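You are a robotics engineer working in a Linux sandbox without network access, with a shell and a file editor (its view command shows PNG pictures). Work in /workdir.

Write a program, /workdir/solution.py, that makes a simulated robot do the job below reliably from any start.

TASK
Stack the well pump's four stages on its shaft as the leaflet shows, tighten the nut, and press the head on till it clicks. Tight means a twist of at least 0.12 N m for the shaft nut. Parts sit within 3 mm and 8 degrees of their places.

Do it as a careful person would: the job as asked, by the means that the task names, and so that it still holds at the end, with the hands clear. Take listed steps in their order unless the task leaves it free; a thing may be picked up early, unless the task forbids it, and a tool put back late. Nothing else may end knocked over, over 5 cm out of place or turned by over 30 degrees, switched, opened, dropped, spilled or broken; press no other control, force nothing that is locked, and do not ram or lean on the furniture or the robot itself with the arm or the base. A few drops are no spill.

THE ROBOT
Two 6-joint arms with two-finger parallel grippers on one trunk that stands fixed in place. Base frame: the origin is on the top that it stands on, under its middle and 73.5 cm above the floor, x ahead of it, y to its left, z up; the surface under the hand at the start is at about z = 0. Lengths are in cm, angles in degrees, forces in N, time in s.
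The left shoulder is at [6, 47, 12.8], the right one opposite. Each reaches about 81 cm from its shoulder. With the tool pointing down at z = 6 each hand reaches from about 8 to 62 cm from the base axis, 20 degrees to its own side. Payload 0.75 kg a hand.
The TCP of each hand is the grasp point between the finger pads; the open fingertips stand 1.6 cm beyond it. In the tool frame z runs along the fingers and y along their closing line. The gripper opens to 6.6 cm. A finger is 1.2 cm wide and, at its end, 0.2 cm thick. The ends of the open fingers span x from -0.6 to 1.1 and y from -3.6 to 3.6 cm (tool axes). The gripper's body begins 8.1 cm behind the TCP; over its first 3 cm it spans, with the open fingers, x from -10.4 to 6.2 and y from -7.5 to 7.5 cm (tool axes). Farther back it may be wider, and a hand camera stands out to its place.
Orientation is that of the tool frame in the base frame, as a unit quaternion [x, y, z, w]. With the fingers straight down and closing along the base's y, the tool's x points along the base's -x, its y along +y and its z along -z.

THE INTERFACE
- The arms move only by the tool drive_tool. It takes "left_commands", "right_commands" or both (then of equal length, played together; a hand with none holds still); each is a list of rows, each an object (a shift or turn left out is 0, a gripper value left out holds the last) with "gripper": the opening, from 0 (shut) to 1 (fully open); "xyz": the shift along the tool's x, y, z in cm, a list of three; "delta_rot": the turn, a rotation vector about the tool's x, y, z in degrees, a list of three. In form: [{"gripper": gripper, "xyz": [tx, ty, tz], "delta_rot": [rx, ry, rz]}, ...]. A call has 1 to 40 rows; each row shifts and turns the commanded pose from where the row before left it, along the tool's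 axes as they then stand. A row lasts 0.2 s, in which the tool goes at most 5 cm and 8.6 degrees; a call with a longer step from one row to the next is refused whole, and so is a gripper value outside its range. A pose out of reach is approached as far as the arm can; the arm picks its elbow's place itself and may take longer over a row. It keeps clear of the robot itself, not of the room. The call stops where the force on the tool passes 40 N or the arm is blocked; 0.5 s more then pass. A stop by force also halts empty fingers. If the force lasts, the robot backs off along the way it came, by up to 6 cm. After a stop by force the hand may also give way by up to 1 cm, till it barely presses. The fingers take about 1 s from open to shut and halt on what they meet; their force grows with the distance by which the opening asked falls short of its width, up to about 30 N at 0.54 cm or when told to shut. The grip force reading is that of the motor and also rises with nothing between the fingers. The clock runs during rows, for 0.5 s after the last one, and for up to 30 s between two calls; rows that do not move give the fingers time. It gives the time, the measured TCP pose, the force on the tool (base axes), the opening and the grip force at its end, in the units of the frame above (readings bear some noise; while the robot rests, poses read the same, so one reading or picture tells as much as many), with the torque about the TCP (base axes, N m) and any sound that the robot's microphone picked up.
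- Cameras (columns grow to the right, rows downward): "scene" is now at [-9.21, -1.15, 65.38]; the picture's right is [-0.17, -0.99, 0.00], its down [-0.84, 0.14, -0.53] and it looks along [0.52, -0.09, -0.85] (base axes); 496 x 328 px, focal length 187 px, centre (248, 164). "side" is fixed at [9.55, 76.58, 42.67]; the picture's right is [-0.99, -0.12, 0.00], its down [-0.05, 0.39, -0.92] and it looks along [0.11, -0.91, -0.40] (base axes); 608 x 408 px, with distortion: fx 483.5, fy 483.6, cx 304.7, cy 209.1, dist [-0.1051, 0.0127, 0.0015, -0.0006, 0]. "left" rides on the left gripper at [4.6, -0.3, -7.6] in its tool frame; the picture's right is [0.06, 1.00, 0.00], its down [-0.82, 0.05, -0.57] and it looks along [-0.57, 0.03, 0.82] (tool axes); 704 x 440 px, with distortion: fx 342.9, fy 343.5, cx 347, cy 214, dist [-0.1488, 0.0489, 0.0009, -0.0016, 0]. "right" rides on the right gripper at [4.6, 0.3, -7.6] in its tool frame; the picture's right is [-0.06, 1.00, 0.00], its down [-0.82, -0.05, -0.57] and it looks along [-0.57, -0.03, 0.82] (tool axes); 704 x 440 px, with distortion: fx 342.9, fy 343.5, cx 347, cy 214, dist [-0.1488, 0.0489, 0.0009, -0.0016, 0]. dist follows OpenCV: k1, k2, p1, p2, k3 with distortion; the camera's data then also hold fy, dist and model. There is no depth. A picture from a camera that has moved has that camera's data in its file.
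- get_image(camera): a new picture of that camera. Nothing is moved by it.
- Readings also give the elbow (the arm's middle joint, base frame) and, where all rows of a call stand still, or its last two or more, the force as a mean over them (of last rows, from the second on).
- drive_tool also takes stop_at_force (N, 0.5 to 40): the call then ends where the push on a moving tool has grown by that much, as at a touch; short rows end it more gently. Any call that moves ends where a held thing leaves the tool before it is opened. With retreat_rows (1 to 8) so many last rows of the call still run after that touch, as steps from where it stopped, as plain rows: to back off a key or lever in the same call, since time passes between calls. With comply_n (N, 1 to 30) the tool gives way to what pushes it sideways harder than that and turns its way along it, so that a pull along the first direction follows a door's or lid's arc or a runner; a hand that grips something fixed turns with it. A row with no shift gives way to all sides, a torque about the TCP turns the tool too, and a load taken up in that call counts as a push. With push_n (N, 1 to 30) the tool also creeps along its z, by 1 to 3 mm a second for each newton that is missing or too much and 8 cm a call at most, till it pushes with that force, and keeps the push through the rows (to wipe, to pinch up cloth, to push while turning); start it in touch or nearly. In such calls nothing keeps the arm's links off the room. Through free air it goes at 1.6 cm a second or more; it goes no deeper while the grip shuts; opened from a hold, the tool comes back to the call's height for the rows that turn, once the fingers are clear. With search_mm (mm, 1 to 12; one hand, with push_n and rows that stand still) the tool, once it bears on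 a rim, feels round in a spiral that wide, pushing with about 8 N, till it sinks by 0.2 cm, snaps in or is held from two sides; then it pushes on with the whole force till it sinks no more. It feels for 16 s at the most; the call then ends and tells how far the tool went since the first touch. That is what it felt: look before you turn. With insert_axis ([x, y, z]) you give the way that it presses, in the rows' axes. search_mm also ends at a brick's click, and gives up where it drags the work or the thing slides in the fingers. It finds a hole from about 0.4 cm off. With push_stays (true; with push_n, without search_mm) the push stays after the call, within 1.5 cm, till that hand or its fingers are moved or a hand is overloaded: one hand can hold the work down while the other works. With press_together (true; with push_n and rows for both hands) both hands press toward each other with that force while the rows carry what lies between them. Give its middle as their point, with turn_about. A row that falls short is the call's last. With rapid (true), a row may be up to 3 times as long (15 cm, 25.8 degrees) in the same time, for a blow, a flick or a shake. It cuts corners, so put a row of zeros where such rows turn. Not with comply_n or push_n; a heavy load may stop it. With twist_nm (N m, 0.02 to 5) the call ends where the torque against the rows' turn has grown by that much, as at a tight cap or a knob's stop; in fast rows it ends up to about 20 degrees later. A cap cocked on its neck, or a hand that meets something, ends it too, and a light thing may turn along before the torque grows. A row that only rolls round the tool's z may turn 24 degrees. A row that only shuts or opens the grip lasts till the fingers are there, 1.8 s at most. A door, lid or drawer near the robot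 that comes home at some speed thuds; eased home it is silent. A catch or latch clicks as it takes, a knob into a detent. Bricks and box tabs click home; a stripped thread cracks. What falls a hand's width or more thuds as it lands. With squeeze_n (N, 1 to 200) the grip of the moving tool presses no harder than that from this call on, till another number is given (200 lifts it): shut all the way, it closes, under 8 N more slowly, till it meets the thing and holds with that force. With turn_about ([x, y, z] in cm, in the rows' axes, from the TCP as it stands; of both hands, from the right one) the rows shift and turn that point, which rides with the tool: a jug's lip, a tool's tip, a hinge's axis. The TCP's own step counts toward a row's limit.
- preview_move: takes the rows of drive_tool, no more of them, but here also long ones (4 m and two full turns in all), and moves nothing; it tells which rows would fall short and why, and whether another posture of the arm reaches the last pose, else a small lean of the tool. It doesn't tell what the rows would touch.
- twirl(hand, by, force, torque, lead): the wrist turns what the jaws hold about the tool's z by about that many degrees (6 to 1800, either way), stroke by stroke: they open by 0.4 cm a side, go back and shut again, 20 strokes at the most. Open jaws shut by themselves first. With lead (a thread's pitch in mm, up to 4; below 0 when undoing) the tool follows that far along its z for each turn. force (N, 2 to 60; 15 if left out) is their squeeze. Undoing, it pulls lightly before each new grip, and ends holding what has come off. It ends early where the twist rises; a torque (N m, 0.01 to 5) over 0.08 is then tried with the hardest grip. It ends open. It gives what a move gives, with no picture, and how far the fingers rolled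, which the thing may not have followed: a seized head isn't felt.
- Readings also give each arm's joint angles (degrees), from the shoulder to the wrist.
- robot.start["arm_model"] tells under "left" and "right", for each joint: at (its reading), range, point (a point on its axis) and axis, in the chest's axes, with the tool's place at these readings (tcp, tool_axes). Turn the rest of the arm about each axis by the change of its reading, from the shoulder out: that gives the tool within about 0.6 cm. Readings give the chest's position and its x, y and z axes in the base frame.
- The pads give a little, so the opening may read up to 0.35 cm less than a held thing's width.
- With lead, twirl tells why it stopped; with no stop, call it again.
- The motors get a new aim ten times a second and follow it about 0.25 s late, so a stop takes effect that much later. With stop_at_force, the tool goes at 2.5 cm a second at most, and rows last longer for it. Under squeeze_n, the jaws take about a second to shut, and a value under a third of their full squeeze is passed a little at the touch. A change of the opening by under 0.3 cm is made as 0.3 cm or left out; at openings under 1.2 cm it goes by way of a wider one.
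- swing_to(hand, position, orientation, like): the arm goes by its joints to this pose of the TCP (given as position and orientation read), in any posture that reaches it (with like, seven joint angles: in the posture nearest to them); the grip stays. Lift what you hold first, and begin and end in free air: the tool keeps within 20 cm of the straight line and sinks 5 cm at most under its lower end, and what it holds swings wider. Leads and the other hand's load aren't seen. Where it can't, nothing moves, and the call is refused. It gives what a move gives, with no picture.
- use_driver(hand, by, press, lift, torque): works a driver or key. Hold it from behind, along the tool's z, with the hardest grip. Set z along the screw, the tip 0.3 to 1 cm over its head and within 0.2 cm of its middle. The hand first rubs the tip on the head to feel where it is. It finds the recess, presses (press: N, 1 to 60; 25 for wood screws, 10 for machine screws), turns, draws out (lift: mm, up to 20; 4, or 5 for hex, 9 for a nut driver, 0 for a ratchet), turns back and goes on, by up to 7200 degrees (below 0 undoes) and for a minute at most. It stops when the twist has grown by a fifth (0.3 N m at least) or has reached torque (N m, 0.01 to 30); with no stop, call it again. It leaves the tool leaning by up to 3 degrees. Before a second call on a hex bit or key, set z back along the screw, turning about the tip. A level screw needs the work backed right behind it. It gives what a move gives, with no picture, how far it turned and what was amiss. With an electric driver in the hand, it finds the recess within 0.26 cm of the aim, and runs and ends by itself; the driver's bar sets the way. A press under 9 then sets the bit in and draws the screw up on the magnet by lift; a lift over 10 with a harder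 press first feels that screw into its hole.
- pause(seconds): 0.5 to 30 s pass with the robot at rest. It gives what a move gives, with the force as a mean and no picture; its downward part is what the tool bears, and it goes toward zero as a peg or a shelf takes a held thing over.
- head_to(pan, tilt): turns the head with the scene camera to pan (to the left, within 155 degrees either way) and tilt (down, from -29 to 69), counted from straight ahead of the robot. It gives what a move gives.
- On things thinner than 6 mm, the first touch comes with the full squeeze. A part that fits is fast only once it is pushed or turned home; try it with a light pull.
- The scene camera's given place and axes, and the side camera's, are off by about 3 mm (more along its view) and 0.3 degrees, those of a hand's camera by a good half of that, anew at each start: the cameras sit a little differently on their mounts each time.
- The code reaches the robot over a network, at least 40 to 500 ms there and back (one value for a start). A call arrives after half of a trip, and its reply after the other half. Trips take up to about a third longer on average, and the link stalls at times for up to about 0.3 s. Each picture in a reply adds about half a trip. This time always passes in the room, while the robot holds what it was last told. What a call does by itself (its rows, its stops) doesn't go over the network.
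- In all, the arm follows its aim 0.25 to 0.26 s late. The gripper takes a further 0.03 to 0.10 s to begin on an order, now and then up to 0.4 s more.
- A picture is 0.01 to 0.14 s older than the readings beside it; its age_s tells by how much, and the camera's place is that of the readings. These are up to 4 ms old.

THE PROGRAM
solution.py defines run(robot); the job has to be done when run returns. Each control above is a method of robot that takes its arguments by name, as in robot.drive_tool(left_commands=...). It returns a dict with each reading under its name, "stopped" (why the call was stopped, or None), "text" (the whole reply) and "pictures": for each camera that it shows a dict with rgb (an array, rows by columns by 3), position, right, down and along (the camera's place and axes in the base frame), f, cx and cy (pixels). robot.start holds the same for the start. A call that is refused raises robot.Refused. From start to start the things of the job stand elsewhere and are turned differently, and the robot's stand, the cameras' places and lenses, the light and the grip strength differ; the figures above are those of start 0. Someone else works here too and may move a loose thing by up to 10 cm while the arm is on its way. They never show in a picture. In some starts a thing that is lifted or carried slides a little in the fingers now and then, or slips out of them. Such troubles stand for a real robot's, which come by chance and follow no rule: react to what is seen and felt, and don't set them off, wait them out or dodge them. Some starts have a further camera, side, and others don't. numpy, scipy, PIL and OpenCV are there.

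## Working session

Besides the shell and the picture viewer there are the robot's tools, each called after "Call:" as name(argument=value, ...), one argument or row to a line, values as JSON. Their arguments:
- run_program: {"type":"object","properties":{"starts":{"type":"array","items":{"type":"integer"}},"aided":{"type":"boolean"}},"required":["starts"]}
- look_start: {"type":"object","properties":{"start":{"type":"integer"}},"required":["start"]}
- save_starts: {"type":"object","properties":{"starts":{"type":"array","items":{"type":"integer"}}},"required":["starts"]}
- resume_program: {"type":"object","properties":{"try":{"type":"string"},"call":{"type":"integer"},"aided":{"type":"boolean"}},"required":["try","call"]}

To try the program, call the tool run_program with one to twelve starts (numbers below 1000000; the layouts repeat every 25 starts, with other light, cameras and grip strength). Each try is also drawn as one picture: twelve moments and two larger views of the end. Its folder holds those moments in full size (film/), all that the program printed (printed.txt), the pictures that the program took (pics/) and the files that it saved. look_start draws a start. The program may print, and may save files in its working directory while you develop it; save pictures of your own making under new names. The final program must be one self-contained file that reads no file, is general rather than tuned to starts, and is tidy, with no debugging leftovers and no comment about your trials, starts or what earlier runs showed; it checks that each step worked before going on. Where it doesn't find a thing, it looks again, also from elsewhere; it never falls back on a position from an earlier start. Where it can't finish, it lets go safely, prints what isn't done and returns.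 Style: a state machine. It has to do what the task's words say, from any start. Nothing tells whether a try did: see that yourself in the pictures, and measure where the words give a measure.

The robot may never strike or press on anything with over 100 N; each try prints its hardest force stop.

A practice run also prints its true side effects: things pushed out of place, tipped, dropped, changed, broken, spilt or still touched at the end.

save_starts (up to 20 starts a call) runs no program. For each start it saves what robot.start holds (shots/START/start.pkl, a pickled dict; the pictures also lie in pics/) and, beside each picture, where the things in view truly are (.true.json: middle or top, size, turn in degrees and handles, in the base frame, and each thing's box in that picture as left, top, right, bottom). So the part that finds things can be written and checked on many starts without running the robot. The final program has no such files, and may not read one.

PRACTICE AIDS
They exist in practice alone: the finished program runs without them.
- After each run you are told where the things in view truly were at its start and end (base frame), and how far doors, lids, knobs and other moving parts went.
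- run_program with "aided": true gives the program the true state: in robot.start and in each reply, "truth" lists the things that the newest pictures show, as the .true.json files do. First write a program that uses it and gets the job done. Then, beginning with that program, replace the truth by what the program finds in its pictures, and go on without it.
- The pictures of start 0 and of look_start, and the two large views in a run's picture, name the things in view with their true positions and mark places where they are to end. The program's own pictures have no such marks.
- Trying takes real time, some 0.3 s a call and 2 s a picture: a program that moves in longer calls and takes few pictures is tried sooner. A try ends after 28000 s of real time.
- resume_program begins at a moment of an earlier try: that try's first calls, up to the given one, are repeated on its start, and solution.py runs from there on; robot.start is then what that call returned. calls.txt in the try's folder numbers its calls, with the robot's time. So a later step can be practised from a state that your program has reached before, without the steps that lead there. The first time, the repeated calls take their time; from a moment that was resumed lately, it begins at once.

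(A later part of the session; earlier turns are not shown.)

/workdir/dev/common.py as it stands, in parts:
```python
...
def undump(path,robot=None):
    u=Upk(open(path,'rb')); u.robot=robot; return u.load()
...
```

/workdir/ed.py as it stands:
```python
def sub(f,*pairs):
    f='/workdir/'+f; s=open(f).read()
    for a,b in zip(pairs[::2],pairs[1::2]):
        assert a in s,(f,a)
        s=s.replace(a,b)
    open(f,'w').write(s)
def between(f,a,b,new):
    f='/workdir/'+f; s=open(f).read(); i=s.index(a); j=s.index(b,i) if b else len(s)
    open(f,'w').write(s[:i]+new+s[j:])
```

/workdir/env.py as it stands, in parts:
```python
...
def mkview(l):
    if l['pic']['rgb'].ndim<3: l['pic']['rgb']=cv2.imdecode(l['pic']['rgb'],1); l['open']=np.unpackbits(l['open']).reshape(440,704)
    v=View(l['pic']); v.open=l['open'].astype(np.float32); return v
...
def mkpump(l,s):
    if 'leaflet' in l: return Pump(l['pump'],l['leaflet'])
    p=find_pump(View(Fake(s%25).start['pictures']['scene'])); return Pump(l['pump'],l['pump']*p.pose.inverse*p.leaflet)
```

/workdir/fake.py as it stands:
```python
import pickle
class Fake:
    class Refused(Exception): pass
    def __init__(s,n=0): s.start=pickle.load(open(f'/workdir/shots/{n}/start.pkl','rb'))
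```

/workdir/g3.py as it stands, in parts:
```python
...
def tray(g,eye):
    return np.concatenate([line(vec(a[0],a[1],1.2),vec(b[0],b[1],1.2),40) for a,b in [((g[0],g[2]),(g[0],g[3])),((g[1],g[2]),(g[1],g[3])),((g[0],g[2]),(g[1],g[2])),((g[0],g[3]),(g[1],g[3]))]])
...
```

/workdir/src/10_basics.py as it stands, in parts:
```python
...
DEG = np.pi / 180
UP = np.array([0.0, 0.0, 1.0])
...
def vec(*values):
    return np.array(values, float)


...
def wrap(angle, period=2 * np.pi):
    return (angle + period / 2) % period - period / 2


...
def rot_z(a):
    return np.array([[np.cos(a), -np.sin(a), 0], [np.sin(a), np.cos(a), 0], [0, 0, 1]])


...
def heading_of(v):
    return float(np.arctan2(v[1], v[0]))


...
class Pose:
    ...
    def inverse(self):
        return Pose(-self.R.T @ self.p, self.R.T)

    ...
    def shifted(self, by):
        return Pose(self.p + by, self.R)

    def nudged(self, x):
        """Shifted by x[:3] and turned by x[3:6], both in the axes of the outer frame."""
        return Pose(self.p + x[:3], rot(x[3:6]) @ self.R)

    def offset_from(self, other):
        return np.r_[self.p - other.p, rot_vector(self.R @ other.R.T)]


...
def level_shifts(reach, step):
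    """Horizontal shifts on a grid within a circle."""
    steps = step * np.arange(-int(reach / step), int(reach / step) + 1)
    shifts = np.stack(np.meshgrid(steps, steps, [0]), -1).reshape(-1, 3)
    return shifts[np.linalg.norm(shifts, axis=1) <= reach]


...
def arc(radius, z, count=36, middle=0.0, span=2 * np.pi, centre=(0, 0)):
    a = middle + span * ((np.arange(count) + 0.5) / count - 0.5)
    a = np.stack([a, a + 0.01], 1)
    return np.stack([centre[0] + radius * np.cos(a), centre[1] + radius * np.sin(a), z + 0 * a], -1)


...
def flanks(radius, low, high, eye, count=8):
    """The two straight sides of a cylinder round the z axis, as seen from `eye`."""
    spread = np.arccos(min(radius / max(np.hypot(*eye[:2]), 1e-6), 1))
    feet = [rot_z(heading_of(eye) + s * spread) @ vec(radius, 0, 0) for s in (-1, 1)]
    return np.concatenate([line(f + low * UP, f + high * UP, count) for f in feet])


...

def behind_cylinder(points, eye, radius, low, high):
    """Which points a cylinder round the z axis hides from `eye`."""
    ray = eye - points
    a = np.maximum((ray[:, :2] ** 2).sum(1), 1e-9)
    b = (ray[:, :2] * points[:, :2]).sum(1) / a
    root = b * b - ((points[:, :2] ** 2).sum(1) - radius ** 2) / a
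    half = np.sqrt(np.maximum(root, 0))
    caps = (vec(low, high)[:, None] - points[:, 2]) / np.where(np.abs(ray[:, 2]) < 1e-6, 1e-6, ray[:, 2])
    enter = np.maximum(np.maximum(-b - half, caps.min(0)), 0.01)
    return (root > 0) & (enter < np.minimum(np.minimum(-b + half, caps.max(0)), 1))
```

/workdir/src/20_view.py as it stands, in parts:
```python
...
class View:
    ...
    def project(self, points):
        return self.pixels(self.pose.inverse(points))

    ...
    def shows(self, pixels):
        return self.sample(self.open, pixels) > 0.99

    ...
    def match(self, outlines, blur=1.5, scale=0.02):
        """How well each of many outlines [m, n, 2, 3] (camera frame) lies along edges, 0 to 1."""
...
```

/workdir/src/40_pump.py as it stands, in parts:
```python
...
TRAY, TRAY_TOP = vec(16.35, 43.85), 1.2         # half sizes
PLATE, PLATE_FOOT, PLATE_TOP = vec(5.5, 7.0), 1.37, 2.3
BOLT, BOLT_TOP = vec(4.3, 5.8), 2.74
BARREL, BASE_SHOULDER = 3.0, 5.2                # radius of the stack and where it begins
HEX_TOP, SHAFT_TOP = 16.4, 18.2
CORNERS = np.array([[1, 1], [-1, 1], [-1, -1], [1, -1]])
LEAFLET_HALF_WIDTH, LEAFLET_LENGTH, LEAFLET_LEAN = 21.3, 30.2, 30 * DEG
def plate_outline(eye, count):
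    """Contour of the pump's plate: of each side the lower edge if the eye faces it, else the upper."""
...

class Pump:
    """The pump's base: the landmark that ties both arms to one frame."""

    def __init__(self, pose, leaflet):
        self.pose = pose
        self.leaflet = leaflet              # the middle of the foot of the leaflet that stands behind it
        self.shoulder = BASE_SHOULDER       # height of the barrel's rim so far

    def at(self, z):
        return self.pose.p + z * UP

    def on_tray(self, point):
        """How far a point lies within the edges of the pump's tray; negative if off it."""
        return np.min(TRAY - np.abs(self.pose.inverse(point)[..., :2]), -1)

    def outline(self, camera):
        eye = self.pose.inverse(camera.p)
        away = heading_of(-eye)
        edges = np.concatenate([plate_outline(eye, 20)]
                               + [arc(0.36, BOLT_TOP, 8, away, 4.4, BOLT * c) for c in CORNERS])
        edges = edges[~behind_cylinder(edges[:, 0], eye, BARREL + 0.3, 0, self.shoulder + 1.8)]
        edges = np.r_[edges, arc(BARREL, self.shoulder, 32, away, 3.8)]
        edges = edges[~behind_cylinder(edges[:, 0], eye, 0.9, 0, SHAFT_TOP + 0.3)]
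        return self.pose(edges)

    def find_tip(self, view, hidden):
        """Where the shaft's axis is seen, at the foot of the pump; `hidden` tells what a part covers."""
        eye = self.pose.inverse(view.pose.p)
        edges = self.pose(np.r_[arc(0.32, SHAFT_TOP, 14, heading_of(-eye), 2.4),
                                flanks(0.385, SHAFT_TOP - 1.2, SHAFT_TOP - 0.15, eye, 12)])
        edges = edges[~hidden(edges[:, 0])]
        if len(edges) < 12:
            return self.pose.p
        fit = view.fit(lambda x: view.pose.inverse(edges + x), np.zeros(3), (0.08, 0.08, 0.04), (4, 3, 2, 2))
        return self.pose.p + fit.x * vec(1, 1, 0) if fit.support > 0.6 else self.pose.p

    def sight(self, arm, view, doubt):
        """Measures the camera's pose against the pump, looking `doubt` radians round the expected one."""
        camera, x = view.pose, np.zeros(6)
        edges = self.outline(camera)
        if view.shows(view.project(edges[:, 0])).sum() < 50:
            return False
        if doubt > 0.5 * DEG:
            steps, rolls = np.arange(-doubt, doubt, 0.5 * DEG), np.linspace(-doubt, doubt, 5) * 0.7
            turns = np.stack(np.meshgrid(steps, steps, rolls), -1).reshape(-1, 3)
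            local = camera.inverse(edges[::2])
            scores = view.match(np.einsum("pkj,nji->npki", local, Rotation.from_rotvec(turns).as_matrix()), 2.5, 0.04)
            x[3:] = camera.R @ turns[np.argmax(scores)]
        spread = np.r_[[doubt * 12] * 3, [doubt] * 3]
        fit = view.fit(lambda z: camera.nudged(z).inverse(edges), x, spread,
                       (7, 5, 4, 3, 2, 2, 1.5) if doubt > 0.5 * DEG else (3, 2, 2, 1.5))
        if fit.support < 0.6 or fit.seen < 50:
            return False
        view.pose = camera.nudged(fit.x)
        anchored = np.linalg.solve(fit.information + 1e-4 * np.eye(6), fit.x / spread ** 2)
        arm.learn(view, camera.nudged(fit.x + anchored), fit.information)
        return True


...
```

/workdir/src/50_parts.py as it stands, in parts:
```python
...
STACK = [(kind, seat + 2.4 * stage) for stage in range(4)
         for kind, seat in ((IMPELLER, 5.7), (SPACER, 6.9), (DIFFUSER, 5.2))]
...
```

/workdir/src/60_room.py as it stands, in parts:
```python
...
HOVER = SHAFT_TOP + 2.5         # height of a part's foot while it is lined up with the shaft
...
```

```bash
cd /workdir; cp -r src src_023; cat > e1.py <<'E'
from ed import *
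between('src/40_pump.py','class Pump:','    def sight(','''class Pump:
    """The pump as far as it is built: the landmark that ties both arms to one frame.

    It is light and stands loose, at first in the middle of its tray, with the leaflet behind.
    """

    def __init__(self, pose, leaflet):
        self.pose = self.tray = pose
        self.leaflet = leaflet              # the middle of the leaflet's foot
        self.built = 0                      # number of parts that are in place

    def at(self, z):
        return self.pose.p + z * UP

    @property
    def shoulder(self):
        """Height of the barrel's rim."""
        return max([BASE_SHOULDER] + [seat + kind.wall for kind, seat in STACK[:self.built] if kind.radius == BARREL])

    def on_tray(self, point):
        """How far a point lies within the edges of the tray; negative if off it."""
        return np.min(TRAY - np.abs(self.tray.inverse(point)[..., :2]), -1)

    def before_leaflet(self, points):
        """How far points lie in front of the leaflet or beside it."""
        x, y, z = self.leaflet.inverse(points).T
        return np.maximum(z * np.sin(LEAFLET_LEAN) - x * np.cos(LEAFLET_LEAN), np.abs(y) - LEAFLET_HALF_WIDTH) - 0.3

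    def plate_edges(self, eye):
        edges = np.concatenate([plate_outline(eye, 20)]
                               + [arc(0.36, BOLT_TOP, 8, heading_of(-eye), 4.4, BOLT * c) for c in CORNERS])
        return unhidden(edges, eye, [(BARREL + 0.3, 0, self.shoulder + 1.8), (0.9, 0, SHAFT_TOP + 0.3)])

    def rim_edges(self, eye):
        return unhidden(arc(BARREL, self.shoulder, 32, heading_of(-eye), 3.8), eye, [(0.9, 0, SHAFT_TOP + 0.3)])

    def round_edges(self, eye):
        """The edges that stay as they are when the pump turns: barrel, uppermost parts and shaft."""
        parts = STACK[:self.built][-3:]
        top = max([self.shoulder + 0.5] + [seat + kind.height for kind, seat in parts])
        solids = [(kind.radius - 0.05, seat, seat + kind.wall - 0.1) for kind, seat in parts]
        rings = [arc(radius, seat + z, int(10 + 8 * radius))
                 for kind, seat in parts for radius, z in kind.rings if 0.6 < radius < BARREL - 0.1]
        edges = np.concatenate([self.rim_edges(eye), flanks(BARREL, PLATE_TOP + 1, self.shoulder, eye, 16)] + rings)
        edges = unhidden(edges, eye, solids + [(0.6, 0, HEX_TOP), (0.45, 0, SHAFT_TOP)])
        if top < HEX_TOP - 1:
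            across = 0.577 * np.cos(wrap(heading_of(eye) + np.pi / 2, 60 * DEG))
            edges = np.r_[edges, flanks(across, top + 0.3, HEX_TOP - 0.3, eye, 16)]
        if top < SHAFT_TOP:
            edges = np.r_[edges, arc(0.32, SHAFT_TOP, 14, heading_of(-eye), 2.4),
                          flanks(0.385, SHAFT_TOP - 1.2, SHAFT_TOP - 0.15, eye, 12)]
        return edges

    def follow(self, view, reach, cover=None):
        """Finds the pump again within `reach` of where it stood; `cover` is a cylinder that may hide some of it."""
        def outline(pose, *sets):
            eye = pose.inverse(view.pose.p)
            edges = unhidden(np.concatenate([edges(eye) for edges in sets]), eye, [cover] if cover else [])
            return edges[view.shows(view.project(pose(edges[:, 0])))] if len(edges) else edges

        def best(poses, edges, blur, bias):
            scores = view.match(np.array([(view.pose.inverse * pose)(edges) for pose in poses]), blur, 0.04)
            return poses[np.argmax(scores - bias)]
        pose = self.pose
        for radius, step, blur in ([(reach, 0.3, 3)] if reach > 2 else []) + [(min(reach, 1.5), 0.1, 2)]:
            shifts, edges = level_shifts(radius, step), outline(pose, self.round_edges, self.plate_edges)
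            if len(edges) < 20:
                return False
            bias = 0.05 * np.sqrt(np.linalg.norm(shifts, axis=1))
            pose = best([pose.shifted(shift) for shift in shifts], edges, blur, bias)
        edges, turns = outline(pose, self.plate_edges), DEG * np.arange(-24, 25)
        if len(edges) > 15 and reach > 1:
            pose = best([pose * Pose(np.zeros(3), rot_z(a)) for a in turns], edges, 2, 0.1 * np.sqrt(np.abs(turns)))
        edges = outline(pose, self.round_edges, self.plate_edges)
        if len(edges) < 20:
            return False

        def placed(x):
            return pose.nudged(vec(*x[:3], 0, 0, x[3]))
        fit = view.fit(lambda x: (view.pose.inverse * placed(x))(edges), np.zeros(4), (0.06, 0.06, 0.03, 0.5 * DEG))
        self.dbg = fit
        if fit.support > 0.5:
            self.pose = placed(fit.x * vec(1, 1, 0, 1))
        return fit.support > 0.5

''')
sub('src/40_pump.py','''        edges = self.outline(camera)
''','''        eye = self.pose.inverse(camera.p)
        edges = self.pose(np.r_[self.plate_edges(eye), self.rim_edges(eye)])
''')
sub('src/10_basics.py','''def behind_cylinder(''','''def unhidden(edges, eye, cylinders):
    """An outline without what some cylinders (radius, low, high) round the z axis hide from `eye`."""
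    for shape in cylinders:
        edges = edges[~behind_cylinder(edges[:, 0], eye, *shape)]
    return edges


def behind_cylinder(''')
E
python3 e1.py; cat > q4.py <<'E'
from env import *
import multiprocessing as mp
def work(d):
    s=int(d.split('start')[1]); L=undump(d+'/log.pkl'); p=mkpump(L[-1],s); P0=L[0]['pump']; p.pose=P0; out=[]
    for l in L:
        if l['state'] not in('check','line_up'): continue
        v=mkview(l); p.built=l['done']; k,seat=STACK[l['done']]
        cover=(k.radius+0.15,seat,seat+k.height+0.9) if l['state']=='check' else (k.radius+0.3,HOVER-0.5,HOVER+k.height+0.5)
        p.dbg=None; ok=p.follow(v,1.5 if l['state']=='check' else 0.3,cover); f=p.dbg; o=p.pose.offset_from(P0)
        out.append('%s%d%s:'%(l['state'][0],l['done'],l['side'][0])+('%d,%d,%d'%(o[0]*100,o[1]*100,round(o[5]/DEG)) if ok else 'X')+('(%d/%d)'%(f.support*10,f.seen) if f and f.support<0.7 else ''))
    return '%d '%s+' '.join(out[:44])
with mp.Pool(2) as P: print('\n'.join(P.map(work,sys.argv[1:],1)))
E
export OMP_NUM_THREADS=1; time python3 q4.py runs/023_start{0,4,6,7,10,14}
```

```text
0 l0r:X c0r:7,11,0 l1r:3,9,0 c1r:6,11,0(6/159) l2l:X c2l:10,-6,0 l3r:X c3r:5,6,0(5/146) l4r:7,6,0 c4r:4,8,0 l5r:6,10,0 c5r:3,5,0 l6r:4,4,0(6/73) c6r:7,6,0 l7l:10,5,0 c7l:5,2,0 l8r:4,6,0 c8r:3,5,0 l9r:6,5,0 c9r:-4,0,0(6/98) l10l:3,11,0 c10l:2,12,1(6/148) l11r:3,7,0 c11r:1,2,0 l12r:4,6,0(6/129) c12r:7,1,0(5/87) l13r:9,1,0 c13r:1,4,0 l14l:X(4/202) c14l:8,0,0(5/143) l15r:1,1,0(6/194) c15r:1,1,0 c15r:4,-12,-1(5/181) l16r:X c16r:X
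4 l0r:2,11,0 c0r:-8,4,0(6/142) l1l:-7,-3,0 c1l:-2,0,0 l2r:X c2r:-6,9,0(6/121) l3l:0,-7,1(5/24) c3l:0,-6,0(6/154) l4l:-3,-5,0 c4l:-3,-5,0 l5r:X c5r:-3,4,0(6/118) l6l:3,-6,0(5/79) c6l:-4,1,1(5/142) l7l:-3,-2,1 c7l:-6,2,1 l8r:-1,2,1(5/27) c8r:-1,-1,0 l9l:-4,-1,0(6/88) c9l:-3,-3,0 l10l:-3,-3,0 c10l:-2,-3,0 l11r:-1,-7,0 c11r:0,2,0 l12l:3,1,0(5/152) c12l:0,2,0 l13r:3,0,0(5/21) c13r:0,3,0 l14l:-1,-2,0(6/190) c14l:-5,1,1(6/169) l15r:0,3,1(5/200) c15r:3,5,0 c15r:26,-15,-2 c15r:27,-19,-2 c15r:28,-21,-2 l16r:X l16r:X l16r:X c16r:X
6 l0r:-10,-1,0 c0r:-8,5,0(6/139) l1l:-7,0,0 c1l:-3,0,0 l2l:X c2l:-5,-1,0 l3l:-6,-1,0(6/44) c3l:-4,-3,0 l4l:-6,-4,0 c4l:-3,-3,0 l5l:-1,-6,0 c5l:-5,-4,0(6/125) l6l:-2,-1,0(6/103) c6l:0,-6,0(6/144) l7l:-1,-4,0 c7l:-4,-3,0 l8r:-6,0,0 c8r:-2,6,0(5/101) l9l:-1,5,0(6/85) c9l:-3,0,0(6/129) l10l:-2,0,0 c10l:-5,-1,0(6/165) l11r:-8,-7,0(5/37) c11r:-4,2,0 l12l:X(3/148) c12l:2,-1,0(6/102) l13r:X(4/23) c13r:-9,-3,0 l14l:5,3,0(6/192) c14l:4,3,0(6/172) l15l:4,2,0(5/202) c15l:5,3,0 c15l:-18,3,-2 l16r:X c16r:X
7 l0r:X c0r:1,1,0(6/128) l1r:4,3,0 c1r:-1,1,0 l2l:X c2l:-3,0,0 l3r:X c3r:-3,-1,0 l4r:3,0,0 c4r:2,4,0 l5r:6,2,0 c5r:1,2,0 l6r:4,0,0(5/77) c6r:4,0,0(6/152) l7l:-2,-1,0 c7l:-9,14,1(6/166) l8r:0,7,1(5/46) c8r:0,5,0 l9r:1,7,0 c9r:0,7,0 l10l:-3,2,0 c10l:-13,15,0(6/129) l11r:0,7,0 c11r:2,7,0 l12l:X(3/118) c12l:X(4/82) l13r:X c13r:-2,8,0 l14l:-3,13,0(5/200) c14l:0,11,0(5/143) l15r:X(4/136) c15r:X(4/125) c15r:10,-1,0 l16r:X c16r:2,-3,-1
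10 l0r:-9,13,0 c0r:0,12,0 l1l:6,-2,0(6/50) c1l:-1,1,0 l2r:X c2r:0,6,0 l3l:4,3,0 c3l:3,0,0(6/154) l4l:3,0,0 c4l:1,0,0 l5l:X c5l:1,0,0 l6l:2,4,0(6/69) c6l:-2,5,0 l7l:8,1,0 c7l:0,5,0 l8r:X c8r:-5,4,0 l9l:15,6,0(5/105) c9l:3,-2,0(5/132) l10l:5,1,0 c10l:2,3,0(5/163) l11r:X c11r:-5,6,0 l12l:14,-1,0(5/157) c12l:10,1,-1(6/112) l13r:X c13r:-8,3,0 l14l:13,-7,-1(6/209) c14l:8,-3,0 l15r:-7,1,0(5/199) l15r:-8,1,-1(5/202) c15r:-6,0,0 c15r:78,-89,0 l16r:X l16r:X c16r:X c16r:X c16r:X
14 l0r:X c0r:1,0,0 l1r:2,1,0 c1r:1,0,0(6/160) l2r:X c2r:0,2,0(6/105) l3r:X c3r:X(4/154) l4r:3,-1,0 c4r:0,0,0 l5r:3,3,0 c5r:2,0,0(6/130) l6r:0,0,0(6/91) c6r:1,0,0 l7l:11,-16,0 c7l:0,0,0(6/148) l8r:1,1,0 c8r:0,0,0 l9r:1,-2,0(5/82) c9r:1,0,0 l10l:8,-19,0 l10l:4,-16,0 l10l:5,-23,0 l10l:-8,19,0 c10l:-2,10,-1(6/143) l11r:-12,21,-1(5/43) c11r:-7,22,-1(6/67) l12l:2,2,-1 c12l:X(4/79) l13r:-8,27,0 l13r:-11,25,-1 c13r:-13,24,-1 l14r:X(4/203) c14r:X(4/146) c14r:-3,18,-1(5/161) l15r:X(4/191) l15r:X(4/189) l15r:X(4/191) l15r:X(4/192) l15r:X(4/211) l15r:-3,18,-1(5/204) l15r:-4,22,-2(5/204) l15r:X(4/211) l15r:X(4/212)
real	0m8.162s
user	0m13.808s
sys	0m0.840s
```

```bash
cd /workdir && ls && wc -l src/* && cat src/10_basics.py src/20_view.py
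```

```text
an3.py
an3_1.pkl
an3_4.pkl
an3_6.pkl
an4.py
ba0.pkl
ba0.py
ba1.pkl
ba1.py
ba2.py
ba3.py
build.sh
chk.py
cov.py
cov2.py
dbg.py
det0.py
det1.py
det2.py
det3.py
dev
dry.py
ds.pkl
ds.py
e1.py
ed.py
env.py
ev.pkl
ev.py
ev2.py
fake.py
fing.py
fing2.py
fr.py
fr2.py
g1.py
g2.py
g3.py
g4.py
kin.py
lf.py
m_scene.png
m_side.png
ortho.py
pics
q1.py
q2.py
q3.py
q4.py
res.sh
runs
shots
solution.py
src
src_023
start0
sv.py
t1.py
t_cal.py
t_plan.py
tools.py
tr.py
v.png
v2.png
vis0.py
  169 src/10_basics.py
  117 src/20_view.py
  305 src/30_arm.py
  172 src/40_pump.py
  171 src/50_parts.py
  194 src/60_room.py
  124 src/70_search.py
  478 src/80_job.py
 1730 total
"""Builds the four-stage well pump: stacks the parts, tightens the nut, presses the head on.

Lengths are in cm and angles in radians unless a name says otherwise.  The world frame is the
base frame as tied to the pump: each arm is calibrated against the pump with its own camera.
"""
from dataclasses import dataclass, field, replace
from functools import lru_cache

import cv2
import numpy as np
from scipy.spatial.transform import Rotation

DEG = np.pi / 180
UP = np.array([0.0, 0.0, 1.0])


class Trouble(Exception):
    """A step did not work."""


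class Stopped(Trouble):
    """The robot ended a move early."""


# ---------------------------------------------------------------- geometry

def vec(*values):
    return np.array(values, float)


def unit(v):
    return v / np.maximum(np.linalg.norm(v, axis=-1, keepdims=True), 1e-12)


def dist(a, b):
    return float(np.linalg.norm(np.subtract(a, b)))


def wrap(angle, period=2 * np.pi):
    return (angle + period / 2) % period - period / 2


def rot_x(a):
    return np.array([[1, 0, 0], [0, np.cos(a), -np.sin(a)], [0, np.sin(a), np.cos(a)]])


def rot_y(a):
    return np.array([[np.cos(a), 0, np.sin(a)], [0, 1, 0], [-np.sin(a), 0, np.cos(a)]])


def rot_z(a):
    return np.array([[np.cos(a), -np.sin(a), 0], [np.sin(a), np.cos(a), 0], [0, 0, 1]])


def rot(v):
    return cv2.Rodrigues(np.asarray(v, float))[0]


def rot_vector(R):
    return Rotation.from_matrix(R).as_rotvec()


def turn_onto(a, b):
    """The least rotation that takes direction a to direction b."""
    axis = np.cross(a, b)
    return rot(unit(axis) * np.arctan2(np.linalg.norm(axis), a @ b))


def heading_of(v):
    return float(np.arctan2(v[1], v[0]))


def hand_axes(heading, tilt):
    """Tool axes with the fingers pointing down and leaning by `tilt` toward `heading`."""
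    return rot_z(heading) @ rot_y(np.pi - tilt)


@dataclass
class Pose:
    p: np.ndarray
    R: np.ndarray = field(default_factory=lambda: np.eye(3))

    def __mul__(self, other):
        return Pose(self.p + self.R @ other.p, self.R @ other.R)

    def __call__(self, points):
        return np.asarray(points, float) @ self.R.T + self.p

    @property
    def inverse(self):
        return Pose(-self.R.T @ self.p, self.R.T)

    @property
    def axis(self):
        return self.R[:, 2]

    def shifted(self, by):
        return Pose(self.p + by, self.R)

    def nudged(self, x):
        """Shifted by x[:3] and turned by x[3:6], both in the axes of the outer frame."""
        return Pose(self.p + x[:3], rot(x[3:6]) @ self.R)

    def offset_from(self, other):
        return np.r_[self.p - other.p, rot_vector(self.R @ other.R.T)]


def jacobian(function, x, step=1e-5):
    y = function(x)
    return y, np.stack([(function(x + step * e) - y) / step for e in np.eye(len(x))], -1)


def level_shifts(reach, step):
    """Horizontal shifts on a grid within a circle."""
    steps = step * np.arange(-int(reach / step), int(reach / step) + 1)
    shifts = np.stack(np.meshgrid(steps, steps, [0]), -1).reshape(-1, 3)
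    return shifts[np.linalg.norm(shifts, axis=1) <= reach]


# Outlines are arrays [n, 2, 3]: a point on an edge and a second one just along that edge.

def arc(radius, z, count=36, middle=0.0, span=2 * np.pi, centre=(0, 0)):
    a = middle + span * ((np.arange(count) + 0.5) / count - 0.5)
    a = np.stack([a, a + 0.01], 1)
    return np.stack([centre[0] + radius * np.cos(a), centre[1] + radius * np.sin(a), z + 0 * a], -1)


def line(a, b, count=12):
    t = (np.arange(count) + 0.5) / count
    return np.asarray(a, float) + np.stack([t, t + 1e-3], 1)[..., None] * np.subtract(b, a)


def hexagon(flats, z, count=6):
    """A hexagon with a corner on the x axis; the ends of its sides are left out."""
    c = [rot_z(k * 60 * DEG) @ vec(flats / np.sqrt(3), 0, z) for k in range(7)]
    return np.concatenate([line(0.9 * a + 0.1 * b, 0.1 * a + 0.9 * b, count) for a, b in zip(c, c[1:])])


def flanks(radius, low, high, eye, count=8):
    """The two straight sides of a cylinder round the z axis, as seen from `eye`."""
    spread = np.arccos(min(radius / max(np.hypot(*eye[:2]), 1e-6), 1))
    feet = [rot_z(heading_of(eye) + s * spread) @ vec(radius, 0, 0) for s in (-1, 1)]
    return np.concatenate([line(f + low * UP, f + high * UP, count) for f in feet])


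def cylinder(radius, low, high, centre=(0, 0)):
    """Points round the two ends of an upright cylinder."""
    return np.concatenate([arc(radius, z, 16, centre=centre)[:, 0] for z in (low, high)])


def unhidden(edges, eye, cylinders):
    """An outline without what some cylinders (radius, low, high) round the z axis hide from `eye`."""
    for shape in cylinders:
        edges = edges[~behind_cylinder(edges[:, 0], eye, *shape)]
    return edges


def behind_cylinder(points, eye, radius, low, high):
    """Which points a cylinder round the z axis hides from `eye`."""
    ray = eye - points
    a = np.maximum((ray[:, :2] ** 2).sum(1), 1e-9)
    b = (ray[:, :2] * points[:, :2]).sum(1) / a
    root = b * b - ((points[:, :2] ** 2).sum(1) - radius ** 2) / a
    half = np.sqrt(np.maximum(root, 0))
    caps = (vec(low, high)[:, None] - points[:, 2]) / np.where(np.abs(ray[:, 2]) < 1e-6, 1e-6, ray[:, 2])
    enter = np.maximum(np.maximum(-b - half, caps.min(0)), 0.01)
    return (root > 0) & (enter < np.minimum(np.minimum(-b + half, caps.max(0)), 1))


# ---------------------------------------------------------------- pictures

@dataclass
class Fit:
    x: np.ndarray
    information: np.ndarray
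    support: float          # share of the visible outline that lies on an edge
    seen: int               # number of outline points in view


class View:
    """A picture with its lens and its camera's pose; measures outlines against its edges."""

    def __init__(self, picture, pose=None):
        self.rgb = np.asarray(picture["rgb"])
        self.focal = vec(picture["f"], picture.get("fy", picture["f"]))
        self.centre = vec(picture["cx"], picture["cy"])
        self.lens = np.asarray(picture.get("dist", np.zeros(5)), float)
        axes = np.array([picture["right"], picture["down"], picture["along"]], float).T
        self.pose = pose or Pose(np.array(picture["position"], float), axes)
        self.open = np.zeros(self.rgb.shape[:2], np.float32)
        self.open[3:-3, 3:-3] = 1
        self.light = self.rgb * np.float32(0.65 / np.percentile(self.rgb.max(2), 90))
        self.slopes = {}

    def pixels(self, points):
        """Pixels of points given in the camera's frame."""
        depth = np.maximum(points[..., 2], 1e-3)
        x, y = np.clip(points[..., 0] / depth, -2, 2), np.clip(points[..., 1] / depth, -2, 2)
        k, rr = self.lens, x * x + y * y
        gain = 1 + rr * (k[0] + rr * (k[1] + rr * k[4]))
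        return np.stack([x * gain + 2 * k[2] * x * y + k[3] * (rr + 2 * x * x),
                         y * gain + k[2] * (rr + 2 * y * y) + 2 * k[3] * x * y], -1) * self.focal + self.centre

    def project(self, points):
        return self.pixels(self.pose.inverse(points))

    def ground(self, pixels, z):
        """The world points at height z that these pixels show."""
        matrix = np.array([[self.focal[0], 0, self.centre[0]], [0, self.focal[1], self.centre[1]], [0, 0, 1]])
        flat = cv2.undistortPoints(np.reshape(pixels, (-1, 1, 2)).astype(float), matrix, self.lens)[:, 0]
        rays = np.c_[flat, np.ones(len(flat))] @ self.pose.R.T
        return self.pose.p + rays * ((z - self.pose.p[2]) / np.minimum(rays[:, 2:], -1e-3))

    @staticmethod
    def sample(image, pixels):
        shape = pixels.shape[:-1]
        where = pixels.reshape(shape[0], -1, 2).astype(np.float32)
        return cv2.remap(image, where, None, cv2.INTER_LINEAR).reshape(shape + image.shape[2:])

    def shows(self, pixels):
        return self.sample(self.open, pixels) > 0.99

    def mask(self, points):
        """Leaves out what lies within the hull of some world points."""
        local = self.pose.inverse(points)
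        if np.any(local[:, 2] > 1):
            cv2.fillConvexPoly(self.open, cv2.convexHull(self.pixels(local[local[:, 2] > 1]).round().astype(np.int32)), 0)

    def slope(self, pixels, blur):
        """Colour gradients along x and y, and the gain that evens out dark and bright places."""
        if blur not in self.slopes:
            soft = cv2.GaussianBlur(self.light, (0, 0), blur)
            self.slopes[blur] = [cv2.Scharr(soft, -1, 1, 0), cv2.Scharr(soft, -1, 0, 1),
                                 np.float32(np.hypot(blur, 1) / 80) / np.sqrt(soft.mean(2) + 0.01)]
        return [self.sample(g, pixels) for g in self.slopes[blur]]

    @staticmethod
    def normals(pixels):
        return unit(pixels[..., 1, :] - pixels[..., 0, :])[..., ::-1] * vec(1, -1)

    def match(self, outlines, blur=1.5, scale=0.02):
        """How well each of many outlines [m, n, 2, 3] (camera frame) lies along edges, 0 to 1."""
        scores = []
        for first in range(0, len(outlines), 2000):
            pixels = self.pixels(outlines[first:first + 2000].astype(np.float32))
            n, at = self.normals(pixels).astype(np.float32), pixels[..., 0, :]
            gx, gy, gain = self.slope(at, blur)
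            across = gain * np.linalg.norm(gx * n[..., :1] + gy * n[..., 1:], axis=-1)
            along = gain * np.linalg.norm(gx * n[..., 1:] - gy * n[..., :1], axis=-1)
            visible = self.shows(at)
            value = np.maximum(across - along, 0) / (across + scale) * visible
            scores.append(value.sum(1) / np.maximum(visible.sum(1), 0.6 * visible.shape[1]))
        return np.concatenate(scores)

    def nearest_edges(self, at, n, reach):
        """Distance along n to the best edge within reach, and that edge's strength."""
        t = np.arange(-reach - 1, reach + 1.01, 0.5)
        gx, gy, gain = self.slope(at[:, None] + t[:, None] * n[:, None], 0.7)
        s = np.linalg.norm(gx * n[:, None, :1] + gy * n[:, None, 1:], axis=-1)
        peaks = np.zeros_like(s)
        peaks[:, 2:-2] = (gain * s)[:, 2:-2] * (s[:, 2:-2] >= s[:, 1:-3]) * (s[:, 2:-2] > s[:, 3:-1])
        best = np.clip(np.argmax(peaks * np.exp(-(t / reach) ** 2), 1), 2, len(t) - 3)
        rows = np.arange(len(at))
        a, b, c = s[rows, best - 2], s[rows, best], s[rows, best + 2]
        return t[best] + np.clip(0.5 * (a - c) / np.minimum(a - 2 * b + c, -1e-6), -0.5, 0.5), peaks[rows, best]

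    def fit(self, outline, x, spread, reaches=(4, 3, 2, 2, 1.5), faint=0.01):
        """Moves outline(x) (camera frame) onto the edges; x is expected within `spread` of zero."""
        x, prior = np.array(x, float), np.diag(np.asarray(spread, float) ** -2)
        for reach in reaches:
            pixels = self.pixels(outline(x))
            at, n = pixels[:, 0], self.normals(pixels)
            visible = self.shows(at)
            gap, strength = self.nearest_edges(at, n, reach)
            _, J = jacobian(lambda z: (self.pixels(outline(z)[:, 0]) * n).sum(1), x)
            trust = visible * (strength > faint) * strength / (strength + faint) / 0.5 ** 2
            step = np.zeros(len(x))
            for width in (reach / 2, reach / 4, reach / 4):
                weight = trust / (1 + ((gap - J @ step) / width) ** 2) ** 1.5
                information = J.T @ (J * weight[:, None])
                step = np.linalg.solve(information + prior, J.T @ (weight * gap) - prior @ x)
            x += step
        hits = (trust > 0) & (np.abs(gap - J @ step) < 0.7)
        return Fit(x, information, hits.sum() / max(visible.sum(), 1), int(visible.sum()))
```

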